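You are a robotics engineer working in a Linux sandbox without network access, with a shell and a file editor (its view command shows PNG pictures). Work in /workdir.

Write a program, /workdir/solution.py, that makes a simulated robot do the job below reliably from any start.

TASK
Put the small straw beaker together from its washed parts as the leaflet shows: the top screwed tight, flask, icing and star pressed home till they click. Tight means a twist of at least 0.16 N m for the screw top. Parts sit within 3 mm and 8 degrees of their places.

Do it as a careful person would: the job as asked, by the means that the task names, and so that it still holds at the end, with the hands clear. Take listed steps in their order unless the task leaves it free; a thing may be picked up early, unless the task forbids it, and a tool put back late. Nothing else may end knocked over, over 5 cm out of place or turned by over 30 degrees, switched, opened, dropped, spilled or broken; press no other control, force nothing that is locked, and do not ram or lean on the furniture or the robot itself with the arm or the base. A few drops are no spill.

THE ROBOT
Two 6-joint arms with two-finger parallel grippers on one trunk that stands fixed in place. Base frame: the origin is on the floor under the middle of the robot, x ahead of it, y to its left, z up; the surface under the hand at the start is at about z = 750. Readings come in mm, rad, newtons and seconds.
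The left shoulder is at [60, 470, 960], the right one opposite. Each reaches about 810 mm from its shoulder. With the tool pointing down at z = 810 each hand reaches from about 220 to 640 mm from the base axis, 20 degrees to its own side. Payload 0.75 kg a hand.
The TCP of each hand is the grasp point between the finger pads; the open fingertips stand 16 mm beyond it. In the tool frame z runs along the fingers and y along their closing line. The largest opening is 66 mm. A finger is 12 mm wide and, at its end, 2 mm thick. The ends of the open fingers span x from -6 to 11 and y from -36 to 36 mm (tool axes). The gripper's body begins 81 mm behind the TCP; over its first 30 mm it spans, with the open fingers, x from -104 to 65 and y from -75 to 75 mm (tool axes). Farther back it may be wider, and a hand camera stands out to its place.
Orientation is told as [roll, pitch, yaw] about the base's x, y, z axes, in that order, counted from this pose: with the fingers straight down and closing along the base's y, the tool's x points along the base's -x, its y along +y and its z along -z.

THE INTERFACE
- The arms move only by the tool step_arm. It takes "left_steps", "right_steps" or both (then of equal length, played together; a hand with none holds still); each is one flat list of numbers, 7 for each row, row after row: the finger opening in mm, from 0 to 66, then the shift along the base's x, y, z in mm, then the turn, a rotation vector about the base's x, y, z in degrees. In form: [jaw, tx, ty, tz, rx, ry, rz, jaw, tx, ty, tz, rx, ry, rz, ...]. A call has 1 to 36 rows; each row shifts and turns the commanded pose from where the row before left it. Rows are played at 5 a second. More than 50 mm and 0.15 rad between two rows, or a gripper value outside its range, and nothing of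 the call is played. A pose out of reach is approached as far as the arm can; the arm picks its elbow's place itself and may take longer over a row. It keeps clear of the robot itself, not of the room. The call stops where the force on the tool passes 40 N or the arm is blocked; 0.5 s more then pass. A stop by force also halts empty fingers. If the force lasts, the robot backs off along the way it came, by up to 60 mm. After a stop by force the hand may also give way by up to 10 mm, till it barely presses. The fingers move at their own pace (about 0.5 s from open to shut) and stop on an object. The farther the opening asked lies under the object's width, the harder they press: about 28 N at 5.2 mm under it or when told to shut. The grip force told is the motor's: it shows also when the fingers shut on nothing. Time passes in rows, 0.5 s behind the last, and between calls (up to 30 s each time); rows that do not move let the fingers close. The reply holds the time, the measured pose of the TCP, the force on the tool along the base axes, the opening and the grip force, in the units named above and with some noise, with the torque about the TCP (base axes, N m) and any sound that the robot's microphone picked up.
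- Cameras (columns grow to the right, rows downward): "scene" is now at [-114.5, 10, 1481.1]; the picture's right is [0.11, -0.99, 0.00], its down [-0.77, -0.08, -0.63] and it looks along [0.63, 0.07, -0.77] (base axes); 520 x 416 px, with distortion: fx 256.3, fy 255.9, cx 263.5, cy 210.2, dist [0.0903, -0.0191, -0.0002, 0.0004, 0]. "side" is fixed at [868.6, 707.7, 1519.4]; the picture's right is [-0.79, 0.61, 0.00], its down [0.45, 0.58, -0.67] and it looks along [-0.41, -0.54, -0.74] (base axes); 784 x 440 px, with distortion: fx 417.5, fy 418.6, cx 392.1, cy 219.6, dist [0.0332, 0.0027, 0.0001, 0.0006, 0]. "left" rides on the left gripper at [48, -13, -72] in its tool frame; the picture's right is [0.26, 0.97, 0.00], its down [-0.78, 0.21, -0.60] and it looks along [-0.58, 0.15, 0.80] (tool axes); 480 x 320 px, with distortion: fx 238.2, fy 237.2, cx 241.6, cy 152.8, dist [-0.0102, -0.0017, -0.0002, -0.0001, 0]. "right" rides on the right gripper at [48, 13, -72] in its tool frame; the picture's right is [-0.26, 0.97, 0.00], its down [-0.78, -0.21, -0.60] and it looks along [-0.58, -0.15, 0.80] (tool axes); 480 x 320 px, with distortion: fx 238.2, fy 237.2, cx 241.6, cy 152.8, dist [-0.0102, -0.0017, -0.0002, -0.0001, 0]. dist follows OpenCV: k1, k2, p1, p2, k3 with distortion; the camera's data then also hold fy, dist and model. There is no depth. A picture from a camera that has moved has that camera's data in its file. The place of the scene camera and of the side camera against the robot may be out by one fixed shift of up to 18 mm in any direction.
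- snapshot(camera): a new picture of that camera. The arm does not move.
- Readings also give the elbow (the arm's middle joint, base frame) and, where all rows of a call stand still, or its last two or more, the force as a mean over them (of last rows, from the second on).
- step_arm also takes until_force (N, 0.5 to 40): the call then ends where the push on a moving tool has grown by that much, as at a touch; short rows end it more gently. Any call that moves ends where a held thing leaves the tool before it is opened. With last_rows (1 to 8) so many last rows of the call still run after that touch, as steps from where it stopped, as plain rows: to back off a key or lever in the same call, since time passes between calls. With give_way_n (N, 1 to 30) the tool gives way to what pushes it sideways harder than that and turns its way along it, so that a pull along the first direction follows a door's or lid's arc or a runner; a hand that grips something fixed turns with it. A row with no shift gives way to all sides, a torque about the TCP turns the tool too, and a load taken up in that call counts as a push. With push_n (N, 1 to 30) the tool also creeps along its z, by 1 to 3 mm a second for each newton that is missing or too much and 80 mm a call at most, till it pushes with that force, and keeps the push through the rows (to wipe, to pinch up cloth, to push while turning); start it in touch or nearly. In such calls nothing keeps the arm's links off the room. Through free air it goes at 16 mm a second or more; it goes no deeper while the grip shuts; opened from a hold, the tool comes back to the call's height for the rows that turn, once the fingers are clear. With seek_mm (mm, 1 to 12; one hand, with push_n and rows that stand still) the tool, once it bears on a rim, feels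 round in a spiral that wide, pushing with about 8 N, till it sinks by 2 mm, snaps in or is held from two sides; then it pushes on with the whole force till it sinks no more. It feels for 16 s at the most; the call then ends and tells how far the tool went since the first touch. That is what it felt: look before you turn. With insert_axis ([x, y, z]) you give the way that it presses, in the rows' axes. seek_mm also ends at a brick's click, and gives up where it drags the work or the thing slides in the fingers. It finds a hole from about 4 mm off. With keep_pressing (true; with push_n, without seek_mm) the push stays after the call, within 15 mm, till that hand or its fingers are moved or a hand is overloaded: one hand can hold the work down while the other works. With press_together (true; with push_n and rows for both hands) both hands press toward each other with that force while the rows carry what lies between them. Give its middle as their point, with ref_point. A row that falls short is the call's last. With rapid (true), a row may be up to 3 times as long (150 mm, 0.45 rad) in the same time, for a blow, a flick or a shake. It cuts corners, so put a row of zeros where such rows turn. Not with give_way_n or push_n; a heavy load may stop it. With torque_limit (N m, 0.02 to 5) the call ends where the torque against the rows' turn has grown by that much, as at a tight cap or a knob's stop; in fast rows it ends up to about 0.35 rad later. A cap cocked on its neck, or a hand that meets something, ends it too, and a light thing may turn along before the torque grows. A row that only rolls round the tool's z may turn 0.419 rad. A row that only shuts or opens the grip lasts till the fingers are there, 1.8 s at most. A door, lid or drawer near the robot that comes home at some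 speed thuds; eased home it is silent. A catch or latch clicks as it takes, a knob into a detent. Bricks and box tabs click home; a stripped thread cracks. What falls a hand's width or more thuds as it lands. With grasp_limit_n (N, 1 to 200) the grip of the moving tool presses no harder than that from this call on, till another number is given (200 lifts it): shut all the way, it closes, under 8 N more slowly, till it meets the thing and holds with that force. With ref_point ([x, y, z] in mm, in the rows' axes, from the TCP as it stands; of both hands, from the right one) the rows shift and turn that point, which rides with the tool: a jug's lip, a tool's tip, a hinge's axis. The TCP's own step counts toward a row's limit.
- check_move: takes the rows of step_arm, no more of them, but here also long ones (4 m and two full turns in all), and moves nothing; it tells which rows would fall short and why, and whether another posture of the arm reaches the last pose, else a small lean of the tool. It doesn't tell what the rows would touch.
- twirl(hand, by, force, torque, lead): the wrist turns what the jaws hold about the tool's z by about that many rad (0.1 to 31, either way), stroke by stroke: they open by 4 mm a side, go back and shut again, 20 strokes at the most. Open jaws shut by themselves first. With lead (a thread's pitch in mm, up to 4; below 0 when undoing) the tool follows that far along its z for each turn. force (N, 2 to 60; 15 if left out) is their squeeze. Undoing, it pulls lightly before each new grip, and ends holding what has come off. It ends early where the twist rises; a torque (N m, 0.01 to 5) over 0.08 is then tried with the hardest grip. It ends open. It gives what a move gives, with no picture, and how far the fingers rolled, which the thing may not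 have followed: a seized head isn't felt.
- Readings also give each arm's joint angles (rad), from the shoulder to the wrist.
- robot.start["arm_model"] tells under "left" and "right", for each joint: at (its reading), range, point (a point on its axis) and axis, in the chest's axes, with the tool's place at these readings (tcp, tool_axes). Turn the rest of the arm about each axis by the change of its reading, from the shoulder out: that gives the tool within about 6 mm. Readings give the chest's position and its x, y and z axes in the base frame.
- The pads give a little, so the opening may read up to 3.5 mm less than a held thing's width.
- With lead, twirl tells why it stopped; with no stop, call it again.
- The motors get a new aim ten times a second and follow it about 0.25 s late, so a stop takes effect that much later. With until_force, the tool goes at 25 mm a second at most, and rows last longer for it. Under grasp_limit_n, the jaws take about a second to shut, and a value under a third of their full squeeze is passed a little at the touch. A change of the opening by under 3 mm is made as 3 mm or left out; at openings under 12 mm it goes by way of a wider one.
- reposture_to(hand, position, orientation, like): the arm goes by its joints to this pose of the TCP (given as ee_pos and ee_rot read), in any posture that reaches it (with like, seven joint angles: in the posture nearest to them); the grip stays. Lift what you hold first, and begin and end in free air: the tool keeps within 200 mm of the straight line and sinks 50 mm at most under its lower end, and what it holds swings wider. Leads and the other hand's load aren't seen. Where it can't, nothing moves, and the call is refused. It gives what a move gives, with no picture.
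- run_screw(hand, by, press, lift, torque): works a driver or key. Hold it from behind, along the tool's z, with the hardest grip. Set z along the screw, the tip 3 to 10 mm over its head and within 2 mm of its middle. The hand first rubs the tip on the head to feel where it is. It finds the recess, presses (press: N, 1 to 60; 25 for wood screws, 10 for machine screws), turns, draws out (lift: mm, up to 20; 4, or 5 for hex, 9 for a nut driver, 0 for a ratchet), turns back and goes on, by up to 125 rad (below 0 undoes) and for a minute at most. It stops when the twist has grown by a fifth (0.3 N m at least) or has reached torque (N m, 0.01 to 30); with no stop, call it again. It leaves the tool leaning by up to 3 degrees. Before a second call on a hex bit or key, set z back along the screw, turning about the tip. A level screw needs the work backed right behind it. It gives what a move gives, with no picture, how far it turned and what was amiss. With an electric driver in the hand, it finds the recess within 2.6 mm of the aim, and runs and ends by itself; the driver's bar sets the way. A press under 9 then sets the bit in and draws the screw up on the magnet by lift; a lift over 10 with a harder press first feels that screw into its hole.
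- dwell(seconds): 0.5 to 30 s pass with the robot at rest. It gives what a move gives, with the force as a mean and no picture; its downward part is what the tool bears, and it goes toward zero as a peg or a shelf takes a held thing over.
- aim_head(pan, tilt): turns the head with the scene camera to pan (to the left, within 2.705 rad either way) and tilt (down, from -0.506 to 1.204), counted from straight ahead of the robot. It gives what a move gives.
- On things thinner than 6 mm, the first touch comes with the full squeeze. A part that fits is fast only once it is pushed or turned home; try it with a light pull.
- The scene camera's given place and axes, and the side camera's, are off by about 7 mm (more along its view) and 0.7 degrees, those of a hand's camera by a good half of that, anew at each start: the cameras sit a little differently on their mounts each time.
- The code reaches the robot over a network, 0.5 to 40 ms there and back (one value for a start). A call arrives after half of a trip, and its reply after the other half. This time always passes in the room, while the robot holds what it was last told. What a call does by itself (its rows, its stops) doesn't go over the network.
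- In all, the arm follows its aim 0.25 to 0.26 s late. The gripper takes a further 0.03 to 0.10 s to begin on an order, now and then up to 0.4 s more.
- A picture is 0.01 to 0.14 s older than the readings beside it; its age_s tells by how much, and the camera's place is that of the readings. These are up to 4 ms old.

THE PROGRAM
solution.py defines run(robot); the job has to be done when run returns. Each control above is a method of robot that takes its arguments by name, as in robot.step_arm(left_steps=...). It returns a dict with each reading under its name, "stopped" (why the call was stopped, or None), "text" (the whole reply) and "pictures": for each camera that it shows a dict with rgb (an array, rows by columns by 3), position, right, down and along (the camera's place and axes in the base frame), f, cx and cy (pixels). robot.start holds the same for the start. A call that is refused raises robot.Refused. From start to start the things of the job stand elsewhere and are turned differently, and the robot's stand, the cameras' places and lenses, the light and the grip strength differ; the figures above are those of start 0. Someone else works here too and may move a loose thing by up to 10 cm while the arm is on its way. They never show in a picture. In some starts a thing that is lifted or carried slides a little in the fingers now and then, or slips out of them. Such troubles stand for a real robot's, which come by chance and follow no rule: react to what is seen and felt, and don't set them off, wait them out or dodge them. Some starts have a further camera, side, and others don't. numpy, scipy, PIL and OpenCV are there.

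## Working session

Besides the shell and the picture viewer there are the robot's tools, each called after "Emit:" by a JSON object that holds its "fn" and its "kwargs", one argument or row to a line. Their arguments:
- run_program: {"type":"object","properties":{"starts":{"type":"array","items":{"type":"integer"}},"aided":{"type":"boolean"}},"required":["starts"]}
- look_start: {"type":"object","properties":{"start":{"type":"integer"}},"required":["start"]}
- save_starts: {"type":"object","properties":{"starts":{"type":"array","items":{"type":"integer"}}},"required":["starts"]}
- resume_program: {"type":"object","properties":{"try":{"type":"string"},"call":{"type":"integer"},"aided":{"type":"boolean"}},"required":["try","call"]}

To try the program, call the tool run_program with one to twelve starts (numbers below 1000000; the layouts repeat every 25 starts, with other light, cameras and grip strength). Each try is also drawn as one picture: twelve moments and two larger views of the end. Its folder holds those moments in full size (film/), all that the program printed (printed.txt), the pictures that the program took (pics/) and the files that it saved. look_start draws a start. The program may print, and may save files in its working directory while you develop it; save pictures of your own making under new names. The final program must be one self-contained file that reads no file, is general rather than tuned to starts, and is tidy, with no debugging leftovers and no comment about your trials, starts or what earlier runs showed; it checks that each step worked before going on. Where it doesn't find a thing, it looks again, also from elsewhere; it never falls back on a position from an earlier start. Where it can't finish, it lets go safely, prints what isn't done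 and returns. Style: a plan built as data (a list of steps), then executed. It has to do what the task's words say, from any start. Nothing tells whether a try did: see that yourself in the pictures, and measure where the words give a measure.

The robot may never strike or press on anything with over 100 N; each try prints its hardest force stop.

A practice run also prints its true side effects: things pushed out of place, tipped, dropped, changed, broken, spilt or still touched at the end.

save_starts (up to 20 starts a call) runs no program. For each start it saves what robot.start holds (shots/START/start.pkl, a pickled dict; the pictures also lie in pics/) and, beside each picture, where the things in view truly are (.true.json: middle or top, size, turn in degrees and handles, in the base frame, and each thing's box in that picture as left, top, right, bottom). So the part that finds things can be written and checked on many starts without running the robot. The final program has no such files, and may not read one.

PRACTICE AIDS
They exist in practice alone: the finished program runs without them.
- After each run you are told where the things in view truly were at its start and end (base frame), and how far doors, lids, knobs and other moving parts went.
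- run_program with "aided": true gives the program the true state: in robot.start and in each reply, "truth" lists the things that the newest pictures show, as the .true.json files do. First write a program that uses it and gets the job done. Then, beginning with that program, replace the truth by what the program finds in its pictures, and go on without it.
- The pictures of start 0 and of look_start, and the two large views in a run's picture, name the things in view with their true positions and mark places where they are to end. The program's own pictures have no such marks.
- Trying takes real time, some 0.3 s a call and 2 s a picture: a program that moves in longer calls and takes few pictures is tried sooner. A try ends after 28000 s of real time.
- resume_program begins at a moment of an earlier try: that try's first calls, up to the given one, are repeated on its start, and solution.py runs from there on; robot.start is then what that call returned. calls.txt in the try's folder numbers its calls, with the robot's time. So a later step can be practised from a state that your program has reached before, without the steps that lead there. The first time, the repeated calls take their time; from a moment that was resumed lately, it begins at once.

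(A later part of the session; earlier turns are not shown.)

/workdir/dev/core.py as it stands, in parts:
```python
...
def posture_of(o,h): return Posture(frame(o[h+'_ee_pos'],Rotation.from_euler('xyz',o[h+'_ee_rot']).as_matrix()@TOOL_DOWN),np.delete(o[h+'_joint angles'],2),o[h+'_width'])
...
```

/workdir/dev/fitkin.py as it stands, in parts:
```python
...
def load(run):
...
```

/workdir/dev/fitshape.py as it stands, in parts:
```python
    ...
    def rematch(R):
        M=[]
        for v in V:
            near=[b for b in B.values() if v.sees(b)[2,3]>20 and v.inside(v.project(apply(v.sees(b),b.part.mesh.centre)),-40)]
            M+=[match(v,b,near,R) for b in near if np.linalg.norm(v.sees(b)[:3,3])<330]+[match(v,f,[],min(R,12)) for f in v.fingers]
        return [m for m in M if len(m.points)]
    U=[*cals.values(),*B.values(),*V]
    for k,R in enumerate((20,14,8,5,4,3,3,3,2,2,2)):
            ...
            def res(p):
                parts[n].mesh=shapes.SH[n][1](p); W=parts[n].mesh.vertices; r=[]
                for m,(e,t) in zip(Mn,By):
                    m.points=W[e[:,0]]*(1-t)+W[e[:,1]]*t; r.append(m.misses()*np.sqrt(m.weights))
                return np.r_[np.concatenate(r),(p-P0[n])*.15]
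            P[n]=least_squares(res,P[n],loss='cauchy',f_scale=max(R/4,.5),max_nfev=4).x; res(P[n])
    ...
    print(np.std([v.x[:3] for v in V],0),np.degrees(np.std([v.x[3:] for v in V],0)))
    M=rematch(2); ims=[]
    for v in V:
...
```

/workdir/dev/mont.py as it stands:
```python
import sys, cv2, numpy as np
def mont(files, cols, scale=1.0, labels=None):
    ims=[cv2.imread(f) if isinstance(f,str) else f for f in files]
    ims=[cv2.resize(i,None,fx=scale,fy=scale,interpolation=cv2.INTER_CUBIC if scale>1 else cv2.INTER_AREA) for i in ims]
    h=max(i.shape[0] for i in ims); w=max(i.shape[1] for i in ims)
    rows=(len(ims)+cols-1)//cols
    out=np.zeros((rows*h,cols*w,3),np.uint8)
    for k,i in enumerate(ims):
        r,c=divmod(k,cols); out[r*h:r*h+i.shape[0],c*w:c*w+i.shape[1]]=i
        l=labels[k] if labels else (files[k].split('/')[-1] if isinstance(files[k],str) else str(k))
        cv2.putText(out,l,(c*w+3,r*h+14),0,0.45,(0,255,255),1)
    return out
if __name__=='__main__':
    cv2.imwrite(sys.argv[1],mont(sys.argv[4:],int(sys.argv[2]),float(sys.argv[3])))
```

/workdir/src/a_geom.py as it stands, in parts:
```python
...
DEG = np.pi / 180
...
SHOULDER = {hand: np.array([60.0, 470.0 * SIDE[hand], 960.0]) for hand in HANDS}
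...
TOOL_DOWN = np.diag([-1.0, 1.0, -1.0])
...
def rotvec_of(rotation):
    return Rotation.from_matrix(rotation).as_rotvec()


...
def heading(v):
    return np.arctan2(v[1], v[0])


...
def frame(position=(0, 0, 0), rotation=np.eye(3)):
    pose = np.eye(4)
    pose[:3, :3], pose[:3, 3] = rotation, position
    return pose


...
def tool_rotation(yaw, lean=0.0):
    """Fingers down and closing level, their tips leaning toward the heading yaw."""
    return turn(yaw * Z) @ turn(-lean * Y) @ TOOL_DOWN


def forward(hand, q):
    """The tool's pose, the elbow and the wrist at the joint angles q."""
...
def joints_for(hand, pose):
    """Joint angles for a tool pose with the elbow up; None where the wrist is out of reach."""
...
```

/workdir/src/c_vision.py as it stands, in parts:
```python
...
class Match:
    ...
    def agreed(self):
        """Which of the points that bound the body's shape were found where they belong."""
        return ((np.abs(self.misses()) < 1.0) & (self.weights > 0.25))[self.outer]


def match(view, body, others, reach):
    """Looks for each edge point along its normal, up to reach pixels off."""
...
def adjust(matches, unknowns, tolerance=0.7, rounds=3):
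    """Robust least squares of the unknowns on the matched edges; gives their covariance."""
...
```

View /workdir/view/a.png

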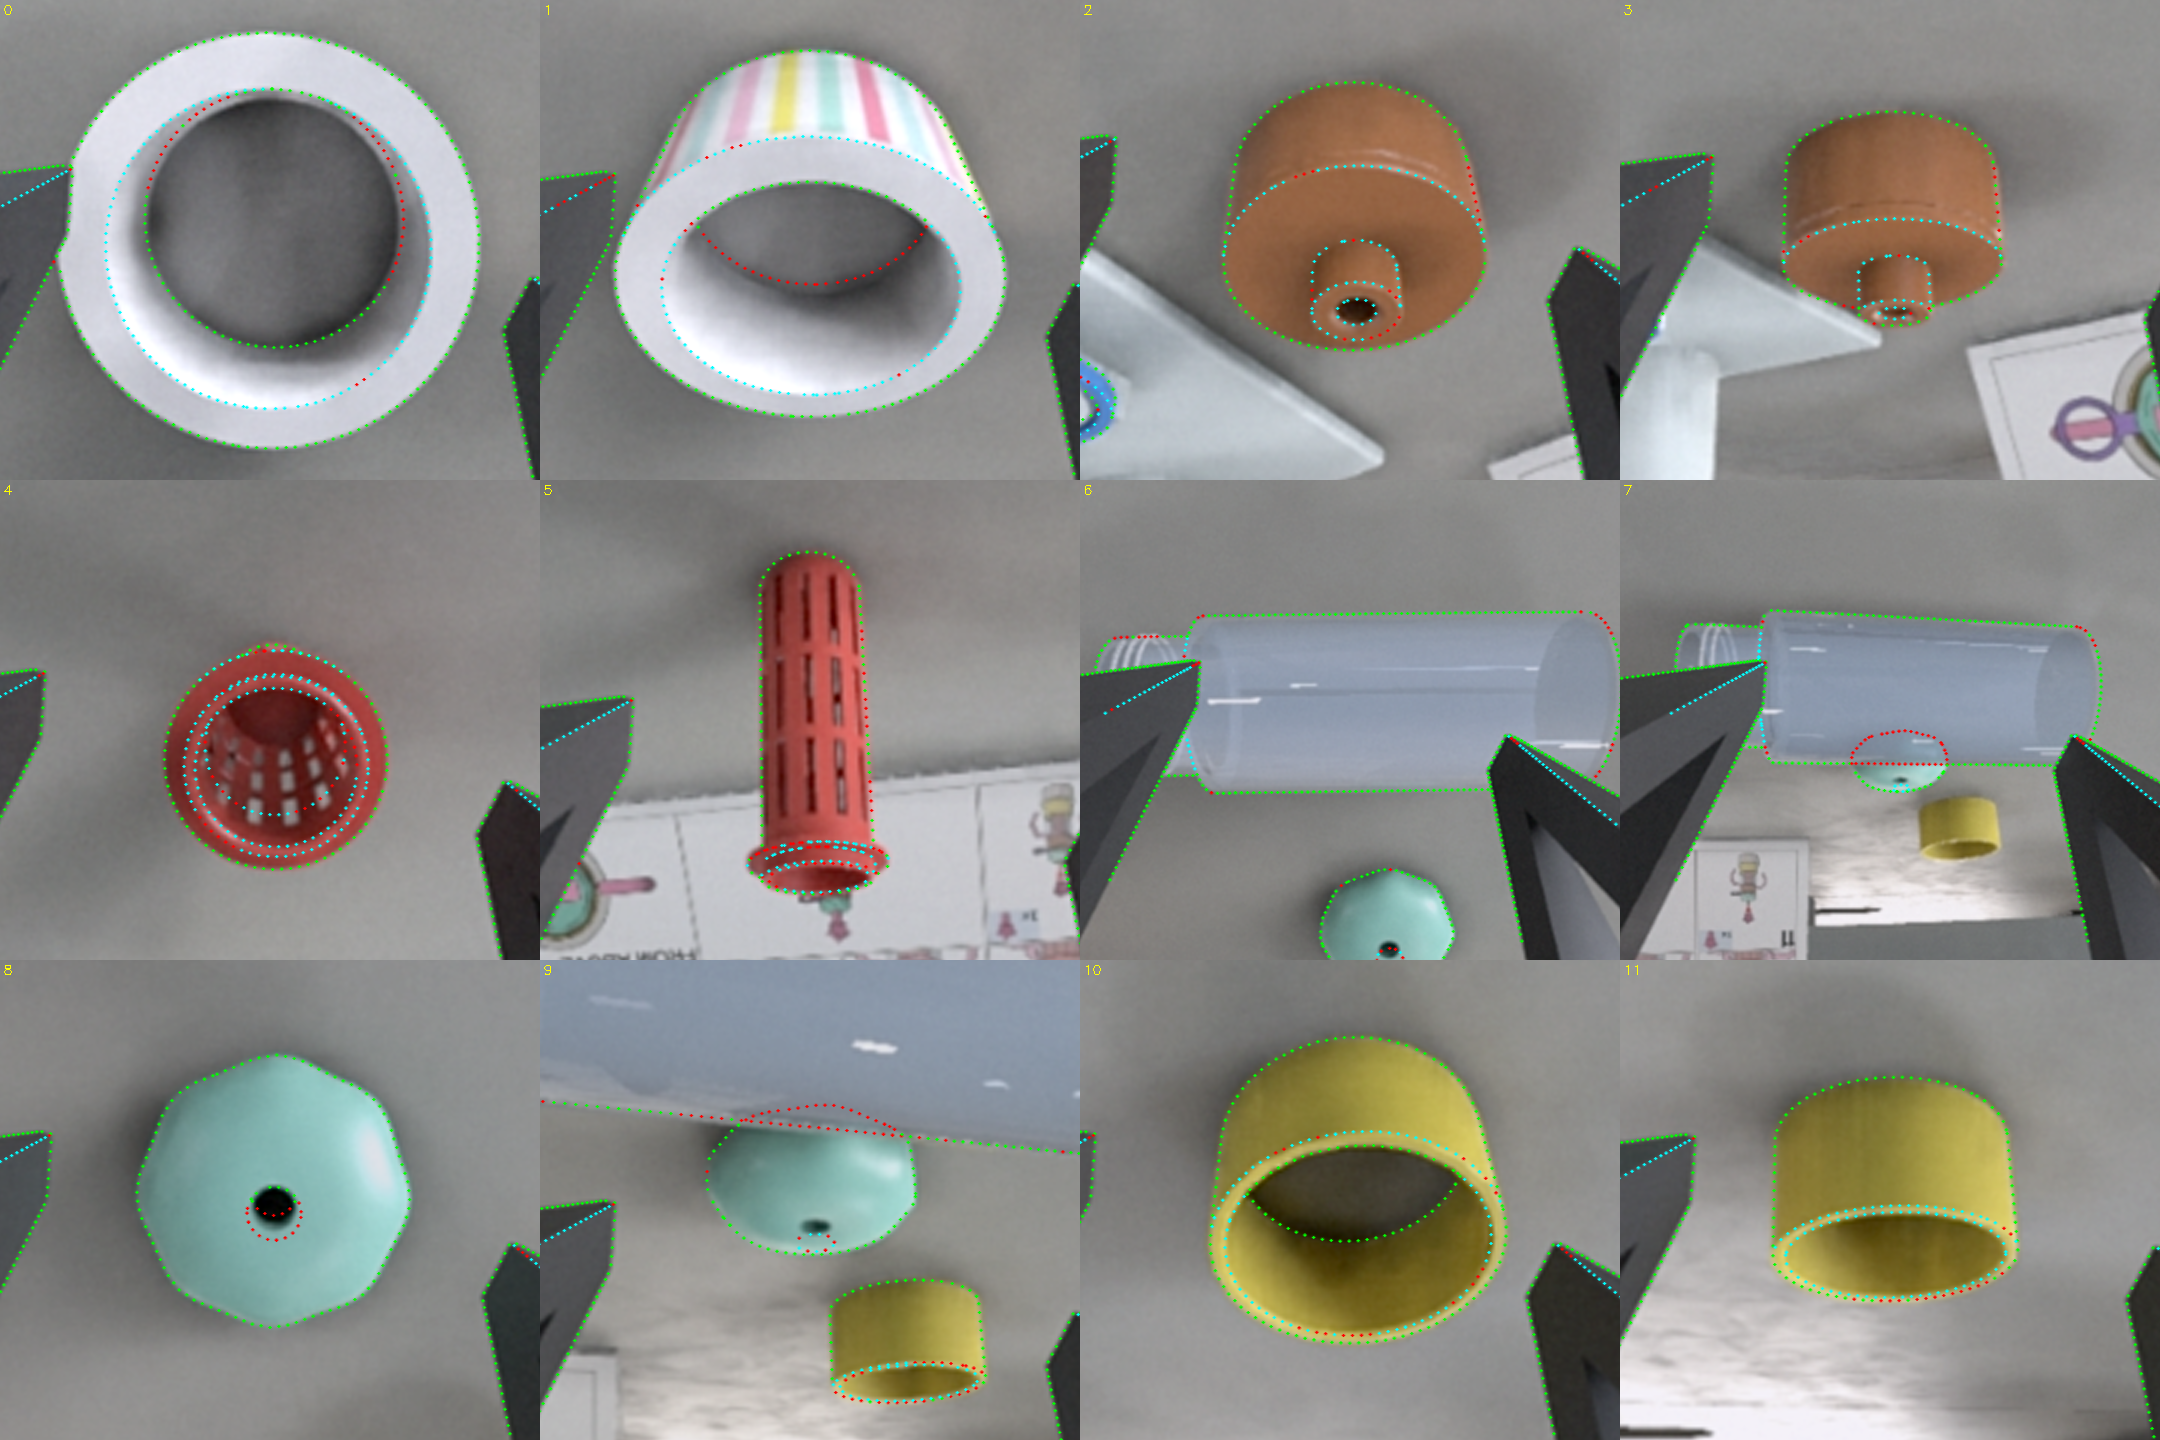

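View /workdir/view/b.png

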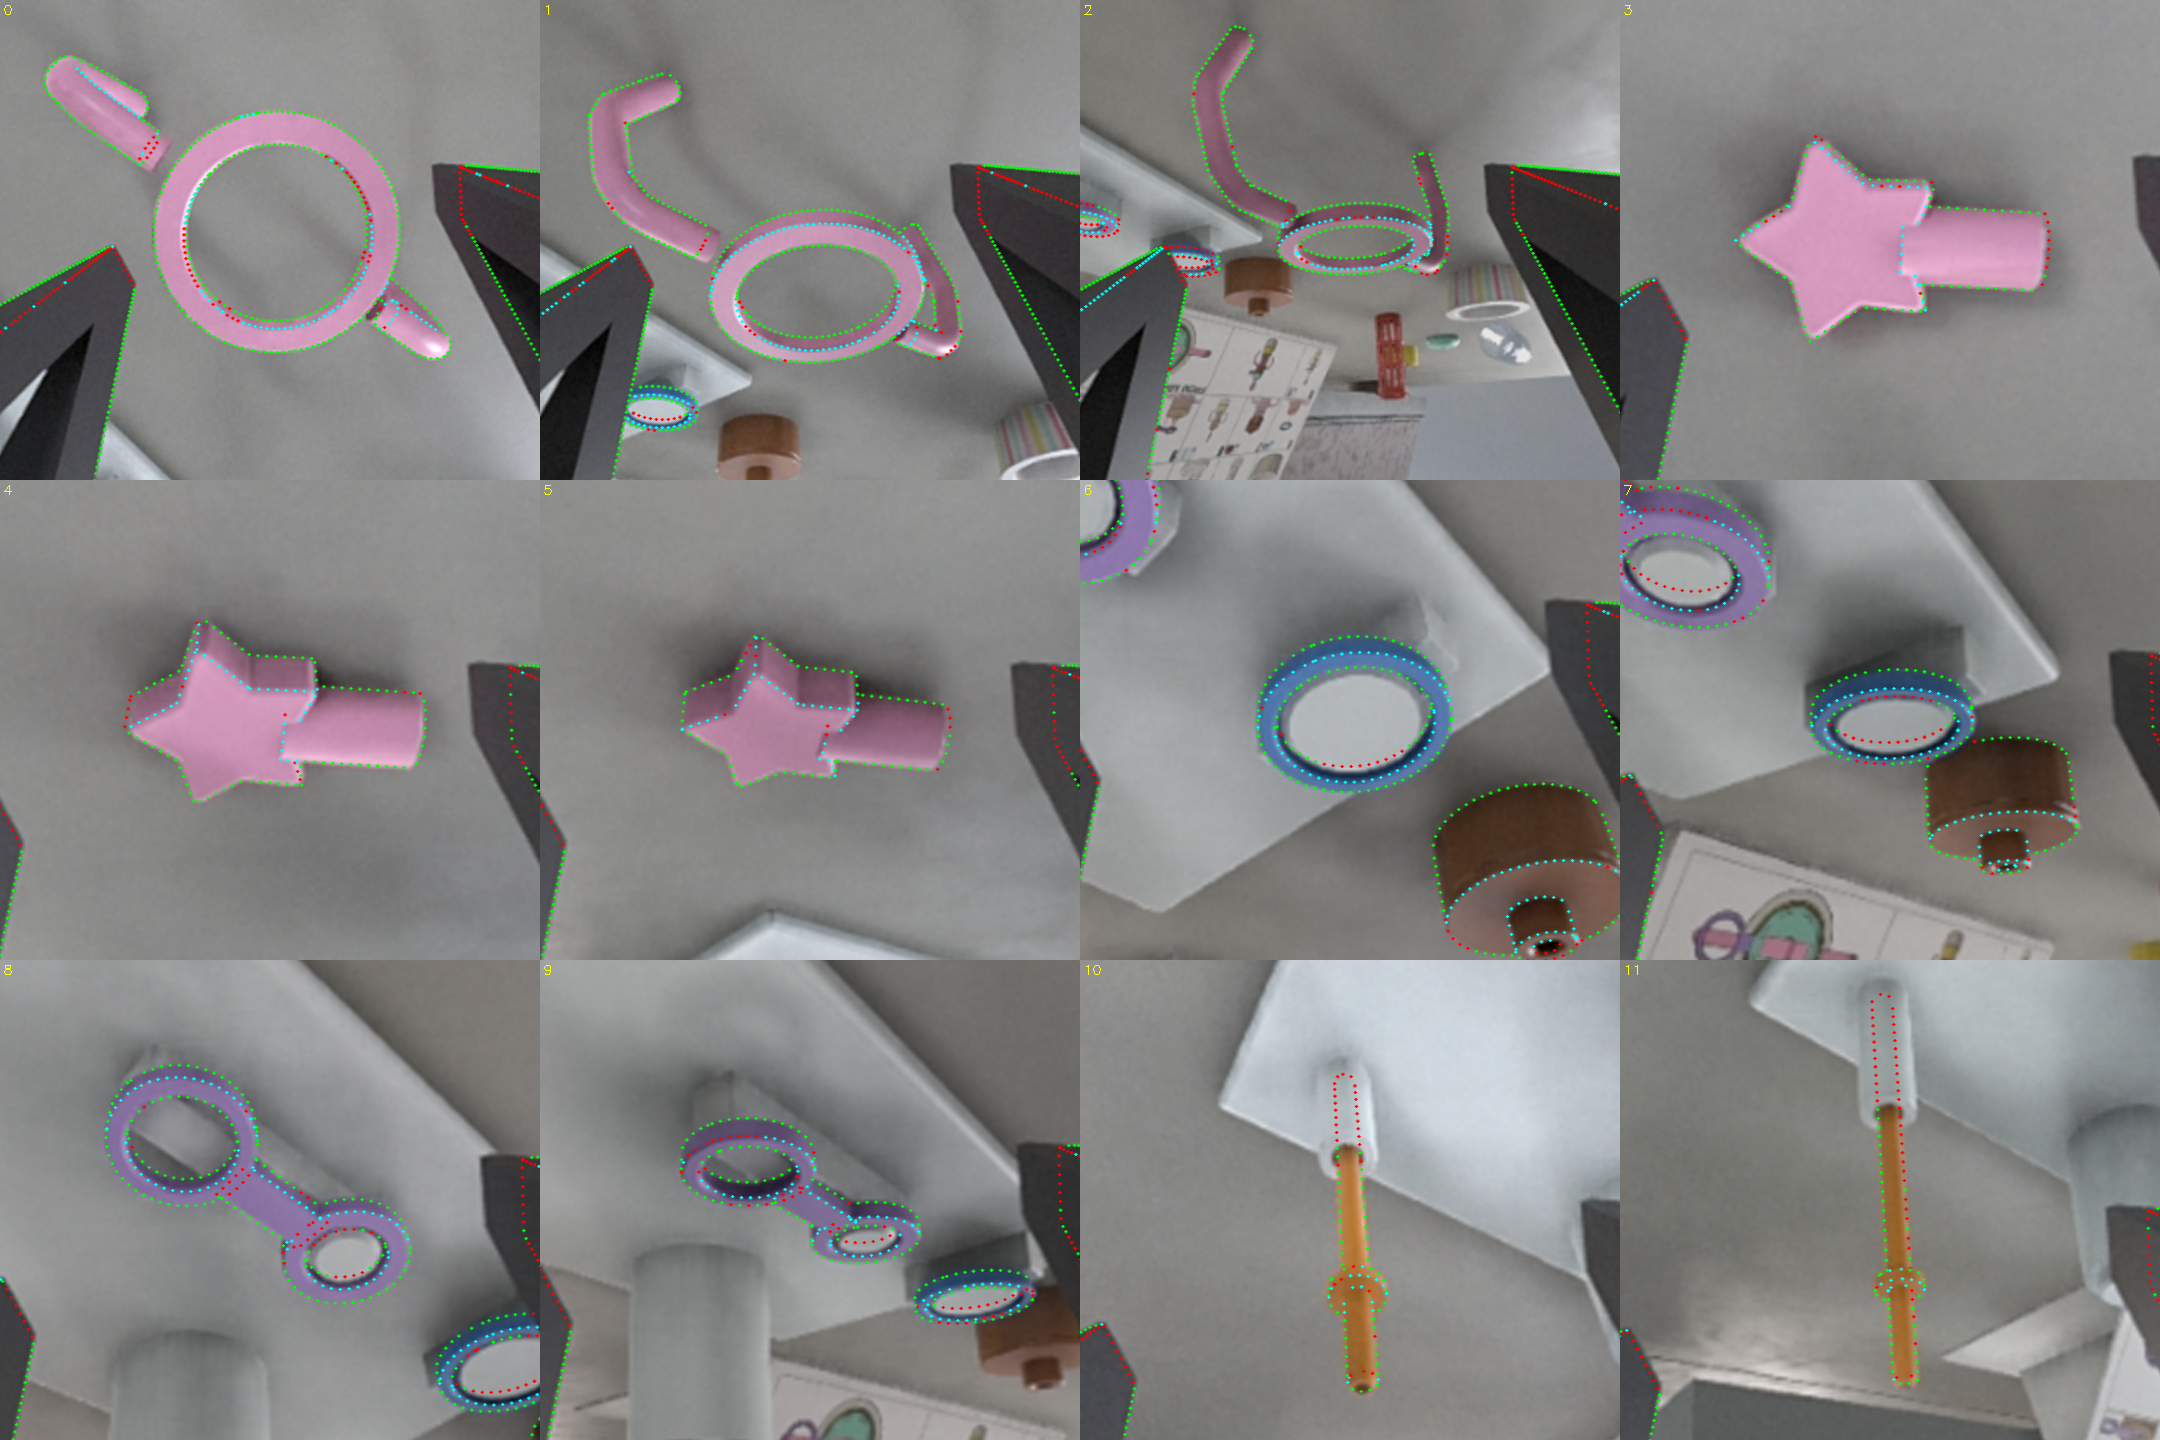

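```bash
cd /workdir; sed -n '/^def run/,$p' runs/006_start0/solution.py; cat > dev/lag.py <<'E'
from core import *
for s in (0,25,18):
    L=[(t,o) for t,o in pickle.load(open(f'runs/006_start{s}/log.pkl','rb')) if 'cmd' in o and o['hand']=='left']
    qc=np.array([joints_for('left',frame(*o['cmd']['left'])) for t,o in L]); qr=np.array([joints_for('left',posture_of(o,'left').pose) for t,o in L]); qj=np.array([posture_of(o,'left').joints for t,o in L])
    lag=np.degrees(qc-qr); d=np.degrees(np.diff(qc,axis=0,prepend=qc[:1]))
    print(s,len(L),'ik-joint',np.degrees(qr-qj).std(0))
    for j in range(6):
        up=lag[d[:,j]>2,j]; dn=lag[d[:,j]<-2,j]; print(j,'up %.2f±%.2f dn %.2f±%.2f'%(up.mean(),up.std(),dn.mean(),dn.std()))
    if s==0:
        for i in list(range(8,14))+list(range(len(L)-42,len(L))): print(L[i][0],d[i],np.degrees(qr[i]-qr[i-1]),lag[i],L[i][1]['left_ft_force'])
E
python dev/lag.py
```

```text
def run(robot):
    x=Y(robot); rng=np.random.default_rng(1); h='left'
    x.go('right',[330,-470,1020],toolR(0))
    t=T(robot.start,'flask'); c=np.array(t['centre']); a=azim(h,c)
    y=(t['yaw']-a+90)%180-90+a
    x.go(h,[c[0],c[1],950],toolR(y))
    x.go(h,[c[0],c[1],840],toolR(y)); x.snap(h,'pre')
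    x.go(h,[c[0],c[1],776],toolR(y),v=15); x.snap(h,'at')
    x.go(h,[c[0],c[1],776],toolR(y),jaw=0,still=4); x.snap(h,'shut')
    x.go(h,[c[0],c[1],960],toolR(y)); x.snap(h,'up')
    n=0
    while n<110:
        p=rng.uniform([250,-50,940],[540,600,1060]); a=azim(h,p)
        R=toolR(a+rng.uniform(-50,50),rng.uniform(-10,70))@Rx(rng.uniform(-.3,.3))@Rz(rng.uniform(-1.6,1.6))
        if not x.okpath(h,p,R): continue
        n+=1; x.go(h,p,R,tag='big')
        if n%10==0:
            x.go(h,p,R,still=5,tag='still')
            d=unit(rng.normal(size=3))
            for k in [1.5]*8+[-1.5]*10: 
                p=p+d*k; x.go(h,p,R,tag='small')
    x.snap(h,'end')
    x.save()
0 324 ik-joint [0.05 0.05 0.07 0.08 0.08 0.09]
0 up 0.39±0.66 dn -0.41±0.84
1 up -0.67±1.02 dn -0.87±1.05
2 up 1.03±0.95 dn 0.83±1.64
3 up 0.16±1.38 dn -0.90±1.35
4 up -0.84±1.22 dn -0.92±1.23
5 up 0.15±1.83 dn -0.47±1.88
big [ 17.73 -16.65   9.4  -41.27   2.55 175.63] [ 18.76 -16.96  10.29 -43.36   1.46 176.46] [-0.15  0.31 -0.43  0.64 -0.52  0.38] [-1.2, 2.2, -1.3]
big [-20.9   26.9  -33.82  62.69 -11.33 -74.19] [-20.45  26.95 -33.61  62.02 -12.08 -72.26] [-0.59  0.26 -0.64  1.31  0.23 -1.55] [-2.1, 2.3, -2.2]
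big [-40.18 -18.93  34.73  44.1  -25.97 -55.73] [-40.31 -18.45  33.99  45.06 -25.98 -56.72] [-0.46 -0.23  0.1   0.35  0.24 -0.56] [2.3, -0.4, 0.3]
big [  2.97  18.2  -37.95 -75.4   49.99 -15.45] [  1.63  18.05 -38.41 -72.9   51.2  -16.91] [ 0.89 -0.08  0.57 -2.14 -0.97  0.9 ] [-3.2, 0.4, -1.7]
big [ -23.33   -9.72   34.37   67.84  -26.31 -146.03] [ -21.92   -9.61   33.     62.74  -25.14 -141.62] [-0.53 -0.18  1.94  2.96 -2.14 -3.51] [0.0, -0.2, 0.6]
big [ 73.92 -29.3   10.77 -75.33  -3.22 153.01] [ 71.59 -29.79  12.16 -68.64  -4.74 145.22] [ 1.8   0.31  0.56 -3.73 -0.63  4.29] [-0.8, 1.6, -1.1]
small [ 0.24 -0.1   0.21 -0.05 -0.16  0.23] [0.29 0.04 0.11 0.05 0.07 0.31] [-0.42 -1.81  2.02  1.05 -1.18 -2.33] [2.8, -2.0, 0.2]
small [ 0.24 -0.09  0.21 -0.05 -0.16  0.23] [ 0.31 -0.09  0.35 -0.05 -0.3   0.28] [-0.49 -1.81  1.88  1.05 -1.04 -2.38] [1.4, -1.8, 0.6]
small [ 0.24 -0.09  0.21 -0.05 -0.16  0.23] [ 0.23 -0.06  0.14 -0.16 -0.08  0.26] [-0.48 -1.85  1.95  1.16 -1.12 -2.41] [2.4, -1.9, -0.9]
small [-0.24  0.09 -0.21  0.05  0.16 -0.23] [-0.01 -0.01  0.01  0.    0.   -0.01] [-0.71 -1.74  1.73  1.21 -0.96 -2.63] [1.5, -1.1, 0.1]
small [-0.24  0.09 -0.21  0.05  0.16 -0.23] [ 0.   -0.03  0.03 -0.   -0.    0.  ] [-0.95 -1.62  1.49  1.25 -0.81 -2.86] [1.4, -2.2, 0.6]
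small [-0.24  0.1  -0.21  0.05  0.16 -0.23] [-0.19 -0.03  0.04 -0.03  0.16 -0.15] [-1.   -1.5   1.24  1.33 -0.81 -2.93] [-0.5, 0.2, -1.3]
small [-0.24  0.1  -0.21  0.05  0.16 -0.22] [-0.32 -0.05 -0.03  0.05  0.25 -0.29] [-0.92 -1.35  1.05  1.33 -0.9  -2.87] [-0.7, -0.1, -2.8]
small [-0.24  0.1  -0.21  0.05  0.16 -0.22] [-0.15  0.02 -0.19 -0.02  0.08 -0.14] [-1.01 -1.28  1.03  1.4  -0.83 -2.95] [-0.1, 0.8, -0.8]
small [-0.24  0.1  -0.21  0.05  0.16 -0.22] [-0.31 -0.04 -0.23  0.14  0.22 -0.31] [-0.94 -1.14  1.04  1.3  -0.89 -2.86] [-1.3, -0.2, -1.8]
small [-0.24  0.1  -0.22  0.05  0.16 -0.22] [-0.18  0.09 -0.27  0.03  0.2  -0.15] [-0.99 -1.13  1.09  1.32 -0.93 -2.93] [-1.1, 0.6, -1.5]
small [-0.23  0.1  -0.22  0.05  0.16 -0.22] [-0.22 -0.05  0.02  0.   -0.04 -0.24] [-1.   -0.98  0.85  1.36 -0.74 -2.91] [-0.8, 0.7, -0.4]
small [-0.23  0.1  -0.22  0.04  0.16 -0.22] [-0.25 -0.   -0.28  0.04  0.32 -0.21] [-0.99 -0.87  0.92  1.37 -0.9  -2.92] [-0.3, 0.8, -2.1]
small [-0.23  0.1  -0.22  0.04  0.16 -0.22] [-0.32  0.   -0.23  0.07  0.15 -0.32] [-0.9  -0.77  0.93  1.34 -0.9  -2.82] [-0.9, 1.3, -1.2]
big [ -23.89   12.96   -4.32   -9.1     5.59 -125.83] [ -24.43   13.     -4.51   -6.84    6.04 -127.02] [-0.36 -0.8   1.12 -0.92 -1.35 -1.63] [-1.2, 0.7, -0.9]
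big [ -3.36 -16.4   23.29  46.05 -37.78   6.83] [ -3.61 -15.44  22.91  44.27 -38.55   7.37] [-0.11 -1.76  1.5   0.85 -0.58 -2.18] [1.6, -0.8, -0.7]
big [ -4.8   53.24 -80.09 -47.26  66.98  95.57] [ -4.33  52.98 -80.77 -46.7   67.47  94.64] [-0.58 -1.5   2.17  0.3  -1.07 -1.24] [-5.5, 1.8, -1.0]
big [ 26.77 -39.87  50.74  15.84 -24.63  57.07] [ 26.8  -39.44  50.65  14.7  -24.07  57.77] [-0.61 -1.93  2.26  1.44 -1.63 -1.94] [2.1, -2.1, 0.1]
big [ -13.24   21.69  -10.49    9.9   -31.69 -121.91] [ -13.58   20.35   -8.59   10.74  -32.7  -121.54] [-0.26 -0.6   0.36  0.6  -0.63 -2.31] [-2.8, 1.5, -0.4]
big [  1.68 -32.73  37.08 -36.99  -4.01  98.95] [  2.25 -31.47  35.68 -37.44  -3.47  99.19] [-0.83 -1.85  1.76  1.06 -1.17 -2.54] [3.1, -0.5, -0.9]
big [-27.6    2.23 -14.98   1.09  32.36 -54.97] [-27.51   0.43 -12.95   2.42  31.15 -55.46] [-0.92 -0.06 -0.27 -0.27  0.04 -2.06] [-2.3, 0.0, -1.2]
big [ 48.19 -21.87  24.92 -24.9  -23.73 148.27] [ 47.36 -20.42  22.4  -24.38 -21.8  146.49] [-0.09 -1.52  2.26 -0.79 -1.89 -0.27] [0.4, -0.7, -0.2]
big [ 22.5   52.22 -49.57  17.06   0.93 -63.95] [ 22.2   51.65 -48.49  15.64   0.65 -62.84] [ 0.21 -0.95  1.18  0.63 -1.62 -1.39] [-0.2, 3.5, -2.1]
big [ -83.22  -43.04   42.8    38.52   -3.33 -184.35] [ -82.39  -43.55   43.25   39.13   -3.9  -183.65] [-0.63 -0.45  0.74  0.02 -1.05 -2.09] [-2.1, -0.2, 0.0]
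still [0. 0. 0. 0. 0. 0.] [ 0.01  0.03 -0.    0.29  0.01 -0.31] [-0.64 -0.48  0.74 -0.27 -1.06 -1.77] [-1.5, -0.8, -1.0]
small [-0.11  0.12  0.18  0.13 -0.24 -0.26] [-0.02  0.1  -0.04  0.1   0.02 -0.24] [-0.72 -0.46  0.96 -0.23 -1.32 -1.79] [-0.7, -0.8, -0.2]
small [-0.1   0.12  0.18  0.13 -0.24 -0.26] [ 0.01  0.06 -0.09  0.1  -0.26 -0.09] [-0.83 -0.4   1.24 -0.2  -1.3  -1.95] [-0.8, -0.5, 1.0]
small [-0.1   0.12  0.18  0.13 -0.24 -0.26] [-0.25  0.11 -0.02  0.16 -0.19 -0.4 ] [-0.69 -0.38  1.43 -0.23 -1.35 -1.81] [-0.6, -0.4, 0.8]
small [-0.1   0.13  0.18  0.13 -0.24 -0.26] [ 0.06  0.24  0.04  0.02 -0.3   0.  ] [-0.85 -0.5   1.57 -0.12 -1.3  -2.07] [0.4, -0.8, 1.3]
small [-0.1   0.13  0.18  0.14 -0.24 -0.26] [-0.09  0.03  0.41  0.19 -0.35 -0.37] [-0.87 -0.4   1.34 -0.17 -1.19 -1.96] [0.8, 0.1, 0.4]
small [-0.1   0.13  0.17  0.14 -0.24 -0.26] [-0.27  0.05  0.19  0.28 -0.22 -0.47] [-0.7  -0.32  1.32 -0.31 -1.21 -1.76] [1.1, -0.3, 0.7]
small [-0.1   0.13  0.17  0.14 -0.24 -0.26] [-0.06  0.11  0.08  0.08 -0.16 -0.16] [-0.75 -0.31  1.4  -0.26 -1.29 -1.86] [0.2, -1.0, 0.9]
small [-0.1   0.13  0.17  0.14 -0.24 -0.27] [-0.19  0.07  0.33  0.11 -0.36 -0.41] [-0.66 -0.24  1.24 -0.22 -1.17 -1.72] [0.2, -0.9, 1.2]
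small [ 0.1  -0.13 -0.17 -0.14  0.24  0.27] [ 0.04  0.06 -0.07 -0.11  0.09  0.1 ] [-0.59 -0.43  1.14 -0.25 -1.02 -1.55] [-0.2, 0.1, 0.1]
small [ 0.1  -0.13 -0.17 -0.14  0.24  0.26] [-0.06 -0.    0.03  0.13  0.06 -0.08] [-0.43 -0.56  0.94 -0.52 -0.83 -1.21] [-0.7, 0.0, -0.3]
small [ 0.1  -0.13 -0.17 -0.14  0.24  0.26] [-0.03  0.04  0.   -0.08  0.26  0.27] [-0.3  -0.72  0.76 -0.58 -0.85 -1.22] [-0.9, 0.6, -1.0]
small [ 0.1  -0.13 -0.18 -0.14  0.24  0.26] [ 0.06 -0.04 -0.06 -0.23  0.33  0.25] [-0.26 -0.81  0.65 -0.49 -0.93 -1.21] [0.2, 0.0, -1.9]
small [ 0.1  -0.13 -0.18 -0.13  0.24  0.26] [ 0.11 -0.01 -0.01 -0.09  0.09  0.3 ] [-0.26 -0.93  0.48 -0.54 -0.77 -1.25] [-0.1, 0.8, -1.9]
small [ 0.1  -0.12 -0.18 -0.13  0.24  0.26] [ 0.14 -0.01 -0.06 -0.25  0.26  0.45] [-0.3  -1.05  0.37 -0.43 -0.79 -1.45] [-0.7, 0.6, -2.1]
small [ 0.1  -0.12 -0.18 -0.13  0.24  0.26] [ 0.07 -0.03 -0.23 -0.    0.29  0.07] [-0.27 -1.14  0.42 -0.56 -0.83 -1.26] [0.1, 1.5, -2.6]
small [ 0.11 -0.12 -0.18 -0.13  0.24  0.26] [ 0.12 -0.15 -0.09 -0.12  0.18  0.25] [-0.28 -1.11  0.33 -0.57 -0.77 -1.25] [-0.2, 0.4, -2.8]
small [ 0.11 -0.12 -0.18 -0.13  0.24  0.25] [ 0.2   0.04 -0.4  -0.22  0.39  0.44] [-0.38 -1.27  0.55 -0.48 -0.92 -1.44] [-0.1, 0.0, -2.3]
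small [ 0.11 -0.12 -0.18 -0.13  0.24  0.25] [ 0.08 -0.27 -0.03 -0.11  0.26  0.22] [-0.36 -1.11  0.4  -0.5  -0.93 -1.41] [0.3, -0.2, -2.3]
25 324 ik-joint [0.04 0.05 0.06 0.08 0.08 0.09]
0 up 0.35±0.68 dn -0.42±0.79
1 up -0.62±1.12 dn -0.70±1.01
2 up 1.06±0.99 dn 0.91±1.81
3 up 0.20±1.33 dn -0.90±1.31
4 up -0.94±1.27 dn -1.05±1.31
5 up 0.14±1.79 dn -0.42±1.81
18 324 ik-joint [0.05 0.05 0.06 0.07 0.07 0.08]
0 up 0.31±0.69 dn -0.32±0.82
1 up -0.33±1.11 dn -0.60±1.04
2 up 0.78±1.00 dn 0.31±1.69
3 up 0.13±1.33 dn -0.98±1.45
4 up -0.75±1.34 dn -0.82±1.19
5 up 0.26±1.91 dn -0.29±1.90
```

```bash
cd /workdir; cat >> src/c_vision.py <<'E'


def calibrate_mount(view):
    """Places the camera on its hand by the fingers' edges, trying from several sides."""
    calibration, tried = view.calibrations[view.hand], []
    for start in itertools.product((-4, 0, 4), repeat=3):
        calibration.x[11:] = [*start, 0, 0, 0]
        for reach in (12, 8, 4):
            matches = [match(view, finger, [], reach) for finger in view.fingers]
            adjust(matches, [calibration], reach / 3, 2)
        tried.append((np.concatenate([m.agreed() for m in matches]).mean(), list(calibration.x)))
        if tried[-1][0] > 0.95:
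            break
    calibration.x[:] = max(tried)[1]
E
python - <<'E'
s=open('/workdir/dev/fitshape.py').read()
s=s.replace("    U=[*cals","    for h in HANDS: t0=time.time(); calibrate_mount([v for v in V if v.hand==h][0]); print(cals[h].x[11:],time.time()-t0)\n    U=[*cals")
s=s.replace("f,[],min(R,12))","f,[],min(R,3))").replace("    M=rematch(2); ims","    for v in V: print(v.tag,v.x[:3],np.degrees(v.x[3:]))\n    M=rematch(2); ims")
s=s.replace("(p-P0[n])*.15","(p-P0[n])*np.where((P0[n]==17.5)&(n=='icing'),30,.15)")
open('/workdir/dev/fitshape.py','w').write(s)
E
python dev/fitshape.py | tail -n +1
```

```text
[ 0.07 -2.14 -2.17  0.    0.01  0.01] 0.6856720447540283
[ 2.9  -0.83  1.04 -0.    0.01  0.01] 0.8301072120666504
20 122 0.36764103854327246 1.0 1.0
14 121 0.2874633503703907 0.9 1.0
8 121 0.25142006924305577 0.9 1.0
5 120 0.1958555504948535 0.9 1.1
4 121 0.17608635156572788 0.8 1.1
3 121 0.20704093098273002 0.9 1.0
3 121 0.18225827850835272 0.8 0.9
3 121 0.1773951074983611 0.8 1.0
2 121 0.16598511812049013 0.8 1.0
2 121 0.16265816783751785 0.8 1.0
2 121 0.15959048975593973 0.9 1.0
boot [32.04 36.04 35.33 27.85 28.18] [-0.36  0.19  0.02] [ 0.  0. -0.]
band [26.9  29.88 31.4 ] [0.54 0.18 0.01] [-0. -0. -0.]
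collar [ 21.49  28.04   4.78   4.22  34.14   0.71  49.51  -0.34  56.17  -6.47  61.76 -26.11  61.36 -32.24  54.78 -46.77  50.51 -56.03] [-0.23  0.01  1.22] [-0.1  -0.09 -0.49]
sieve [ 14.64  16.12   2.81  96.72  20.37  96.79  16.33 100.8   14.39] [-0.19  0.3  -0.01] [0. 0. 0.]
seal [16.87 20.36  4.81] [0.13 0.3  0.01] [ 0.  0. -0.]
straw [  3.53 106.39   7.29 109.72 138.1 ] [ 0.24 -0.25 -0.  ] [ 0.14 -0.   -0.  ]
loop [ 9.95 15.06 10.99 15.07 48.1   4.99  4.15] [ 0.3  -1.16  0.03] [ 0.   -0.    0.15]
flask [ 25.75 107.52  20.32 108.65 132.41  17.5 ] [ 0.19 -1.08 -0.09] [ 0.   -0.   -1.72]
top [27.12 27.38  8.81 39.    3.87] [ 0.15  0.33 -0.01] [ 0. -0.  0.]
icing [ 3.95 24.39 26.23  1.89 26.18  9.   21.74 14.81 10.   17.   17.5   0.61] [-0.45 -0.02 -0.  ] [-0.   -0.   -0.16]
star [19.99 12.07 37.46  5.33  7.54 26.58  4.2 ] [-0.29  0.1   0.05] [-0.3  -0.23 -0.49]
left [ 5.8  -0.25  1.94] [ 0.17 -0.14 -0.2  -0.06  0.41 -0.49  1.19 -0.69] [-0.13 -2.22 -2.14] [0.21 0.51 0.4 ]
right [ 2.97 -4.07  0.27] [ 0.41  0.26 -1.12 -0.19 -0.18  3.44  1.29 -2.52] [ 2.48 -0.84  0.94] [-0.12  0.69  0.39]
[0.14 0.29 0.1 ] [0.04 0.02 0.02]
boot 80 [ 0.08  0.43 -0.1 ] [-0.07  0.01 -0.01]
boot 50 [-0.1  -0.15  0.03] [-0.   -0.01 -0.01]
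boot 28 [ 0.06 -0.11 -0.07] [-0.    0.    0.03]
screw top 50 [-0.04 -0.12  0.02] [ 0.01 -0.01  0.  ]
screw top 28 [-0.17 -0.17 -0.08] [ 0.02 -0.02 -0.  ]
sieve 80 [0.03 0.25 0.07] [-0.04  0.02 -0.01]
sieve 50 [0.03 0.11 0.05] [-0.02 -0.   -0.01]
sieve 28 [-0.12 -0.08 -0.09] [ 0.01 -0.02 -0.02]
flask 80 [ 0.06  0.56 -0.25] [-0.1   0.01  0.01]
flask 50 [-0.15  0.01  0.08] [ 0.01 -0.02  0.  ]
flask 28 [0.17 0.03 0.02] [-0.01  0.02  0.  ]
icing 80 [ 0.07  0.45 -0.12] [-0.04  0.01 -0.01]
icing 50 [-0.01 -0.31  0.  ] [ 0.04 -0.01  0.01]
icing 28 [ 0.28  0.63 -0.21] [-0.05  0.01  0.01]
band 50 [-0.11 -0.49 -0.04] [ 0.06 -0.01 -0.  ]
band 28 [ 0.15 -0.62 -0.19] [0.07 0.02 0.  ]
collar 80 [-0.05  0.4   0.21] [-0.03  0.02  0.02]
collar 50 [ 0.01 -0.09 -0.12] [ 0.04 -0.    0.01]
collar 28 [-0.07  0.09 -0.13] [-0.03  0.   -0.05]
star 80 [-0.07  0.13  0.04] [-0.01 -0.01 -0.  ]
star 50 [-0.18 -0.3  -0.08] [ 0.03 -0.02 -0.01]
star 28 [0.22 0.22 0.05] [-0.03  0.02  0.01]
seal 50 [-0.17 -0.28 -0.06] [ 0.02 -0.03  0.02]
seal 28 [ 0.27 -0.06 -0.11] [-0.01  0.04  0.02]
loop 50 [-0.05  0.09  0.03] [-0.01 -0.01  0.  ]
loop 28 [ 0.11 -0.03 -0.13] [ 0.    0.02 -0.01]
straw 50 [0.2  0.12 0.16] [-0.04  0.01  0.02]
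straw 28 [-0.15  0.08 -0.02] [-0.01 -0.02 -0.  ]
```

```bash
cd /workdir; cat > dev/exp8.py <<'E'

import pickle
def posture_of(o,h): return frame(o[h+'_ee_pos'],Rotation.from_euler('xyz',o[h+'_ee_rot']).as_matrix()@TOOL_DOWN)
def run(robot):
    h='left'; log=[]; rng=np.random.default_rng(0); S={'jaw':0}
    def rec(tag,o): log.append((tag,S['q'].copy(),{k:v for k,v in o.items() if k not in('pictures','truth')})); S['o']=o; return o
    def rep(P):
        S['q']=joints_for(h,P); rec('rep',robot.reposture_to(hand=h,position=list(P[:3,3]),orientation=list(Rotation.from_matrix(P[:3,:3]@TOOL_DOWN).as_euler('xyz')),like=list(np.insert(S['q'],2,0))))
    def go(qs,tag,still=0,v=40,**k):
        rows=[]
        for q in qs:
            a,b=forward(h,S['q'])[0],forward(h,q)[0]
            n=int(max(1,np.ceil(np.linalg.norm(a[:3,3]-b[:3,3])/v),np.ceil(np.abs(q-S['q']).sum()/.14)))
            P=[forward(h,S['q']+(q-S['q'])*u)[0] for u in np.linspace(0,1,n+1)]
            rows+=[[S['jaw'],*(b[:3,3]-a[:3,3]),*np.degrees(rotvec_of(b[:3,:3]@a[:3,:3].T))] for a,b in zip(P,P[1:])]; S['q']=q.copy()
        rows+=[[S['jaw'],0,0,0,0,0,0]]*still
        for i in range(0,len(rows),36): o=robot.step_arm(left_steps=[float(x) for r in rows[i:i+36] for x in r],**k)
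        return rec(tag,o)
    def pose(p,lean=0,dy=0): return frame(p,tool_rotation(heading(np.array(p)-SHOULDER[h])+dy,lean))
    robot.step_arm(right_steps=[66,0,-40,0,0,0,0]*7)
    rep(pose([330,60,950],.3))
    for i in range(24):
        go([joints_for(h,pose(rng.uniform([280,0,930],[400,300,1000]),rng.uniform(0,.5),rng.uniform(-.6,.6)))],'big'); 
        if i%3==0: go([],'still',3)
    go([joints_for(h,pose([320,40,980],.3))],'big');go([joints_for(h,pose([320,40,950],.3))],'big',2)
    for i in range(4): go([],'still',1)
    for j in range(6):
        for s in [1]*14+[-1]*16: go([S['q']+s*.08*DEG*np.eye(6)[j]],f'tiny{j}')
    rep(pose([300,330,850]))
    for z in range(790,725,-5): go([joints_for(h,pose([300,330,z]))],'down',2,v=10)
    go([joints_for(h,pose([300,330,850]))],'up',2,v=10)
    rep(pose([320,20,850],.3))
    for z in range(790,715,-5): go([joints_for(h,pose([320,20,z],.3))],'down',2,v=10)
    go([joints_for(h,pose([320,20,800],.3))],'up',2,v=10)
    go([joints_for(h,pose([320,20,720],.3))],'until',0,v=5,until_force=4)
    go([],'still',3)
    go([joints_for(h,pose([320,20,800],.3))],'up',2,v=10)
    pickle.dump(log,open('log.pkl','wb'))
E
cat src/a_geom.py dev/exp8.py > solution.py
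```

```text
(no output)
```

Emit:
{"fn": "run_program", "kwargs": {
  "starts": [0],
  "aided": true
}}

```text
start 0: the program crashed; ended at 10 s after 5 calls; force stops 0; side effects: none; picture: runs/008_start0/film.png
truly, at the start (base frame, mm): striped boot middle [393.0, 200.0, 767.0], turned -32.0 degrees; grip band middle [623.0, 553.0, 766.0], turned 165.0 degrees; handle collar middle [380.0, -79.0, 782.0], turned 105.0 degrees; fruit sieve middle [532.0, 298.0, 801.0], turned 67.0 degrees; seal ring middle [523.0, -30.0, 774.0], turned -95.0 degrees; straw middle [592.0, -226.0, 828.0], turned -95.0 degrees; carrying loop middle [515.0, -123.0, 774.0], turned -95.0 degrees; small flask middle [431.0, 482.0, 776.0], turned -87.0 degrees; screw top middle [542.0, 65.0, 770.0], turned 173.0 degrees; icing dome middle [528.0, 497.0, 759.0], turned -134.0 degrees; small star cap middle [374.0, -298.0, 757.0], turned 24.0 degrees; drying board middle [555.0, -128.0, 791.0], turned -95.0 degrees
truly, at the end (base frame, mm): striped boot middle [393.0, 200.0, 767.0], turned -32.0 degrees; grip band middle [623.0, 553.0, 766.0], turned 165.0 degrees; handle collar middle [380.0, -79.0, 782.0], turned 105.0 degrees; fruit sieve middle [532.0, 298.0, 801.0], turned 67.0 degrees; seal ring middle [523.0, -30.0, 774.0], turned -95.0 degrees; straw middle [592.0, -226.0, 828.0], turned -95.0 degrees; carrying loop middle [515.0, -123.0, 774.0], turned -95.0 degrees; small flask middle [431.0, 482.0, 776.0], turned -87.0 degrees; screw top middle [542.0, 65.0, 770.0], turned 173.0 degrees; icing dome middle [528.0, 497.0, 759.0], turned -134.0 degrees; small star cap middle [374.0, -298.0, 757.0], turned 24.0 degrees; leaflet middle [774.0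, 226.0, 883.0], turned -92.0 degrees; drying board middle [555.0, -128.0, 791.0], turned -95.0 degrees
Traceback (most recent call last):
  File "solution.py", line 213, in run
    go([joints_for(h,pose(rng.uniform([280,0,930],[400,300,1000]),rng.uniform(0,.5),rng.uniform(-.6,.6)))],'big');
    ~~^^^^^^^^^^^^^^^^^^^^^^^^^^^^^^^^^^^^^^^^^^^^^^^^^^^^^^^^^^^^^^^^^^^^^^^^^^^^^^^^^^^^^^^^^^^^^^^^^^^^^^^^^^^
  File "solution.py", line 202, in go
    a,b=forward(h,S['q'])[0],forward(h,q)[0]
                             ~~~~~~~^^^^^
  File "solution.py", line 92, in forward
    rotation = turn(q[0] * spin) @ turn(q[1] * Y)
                    ~^^^
TypeError: 'NoneType' object is not subscriptable
```

```bash
cd /workdir; sed -i 's/\[280,0,930\],\[400,300,1000\]),rng.uniform(0,.5)/[280,60,930],[350,300,990]),rng.uniform(0,.5)/' dev/exp8.py; cat src/a_geom.py dev/exp8.py > solution.py
```

```text
(no output)
```

Emit:
{"fn": "run_program", "kwargs": {
  "starts": [0]
}}

```text
start 0: the program ran to its end; ended at 269 s after 255 calls; force stops 5, the hardest at 54 N; side effects: none; picture: runs/009_start0/film.png
truly, at the start (base frame, mm): striped boot middle [393.0, 200.0, 767.0], turned -32.0 degrees; grip band middle [623.0, 553.0, 766.0], turned 165.0 degrees; handle collar middle [380.0, -79.0, 782.0], turned 105.0 degrees; fruit sieve middle [532.0, 298.0, 801.0], turned 67.0 degrees; seal ring middle [523.0, -30.0, 774.0], turned -95.0 degrees; straw middle [592.0, -226.0, 828.0], turned -95.0 degrees; carrying loop middle [515.0, -123.0, 774.0], turned -95.0 degrees; small flask middle [431.0, 482.0, 776.0], turned -87.0 degrees; screw top middle [542.0, 65.0, 770.0], turned 173.0 degrees; icing dome middle [528.0, 497.0, 759.0], turned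 -134.0 degrees; small star cap middle [374.0, -298.0, 757.0], turned 24.0 degrees; drying board middle [555.0, -128.0, 791.0], turned -95.0 degrees
truly, at the end (base frame, mm): striped boot middle [393.0, 200.0, 767.0], turned -32.0 degrees; grip band middle [623.0, 553.0, 766.0], turned 165.0 degrees; handle collar middle [380.0, -79.0, 782.0], turned 105.0 degrees; fruit sieve middle [532.0, 298.0, 801.0], turned 67.0 degrees; seal ring middle [523.0, -30.0, 774.0], turned -95.0 degrees; straw middle [592.0, -226.0, 828.0], turned -95.0 degrees; carrying loop middle [515.0, -123.0, 774.0], turned -95.0 degrees; small flask middle [431.0, 482.0, 776.0], turned -87.0 degrees; screw top middle [542.0, 65.0, 770.0], turned 173.0 degrees; icing dome middle [528.0, 497.0, 759.0], turned -134.0 degrees; small star cap middle [374.0, -298.0, 757.0], turned 24.0 degrees; drying board middle [555.0, -128.0, 791.0], turned -95.0 degrees
```

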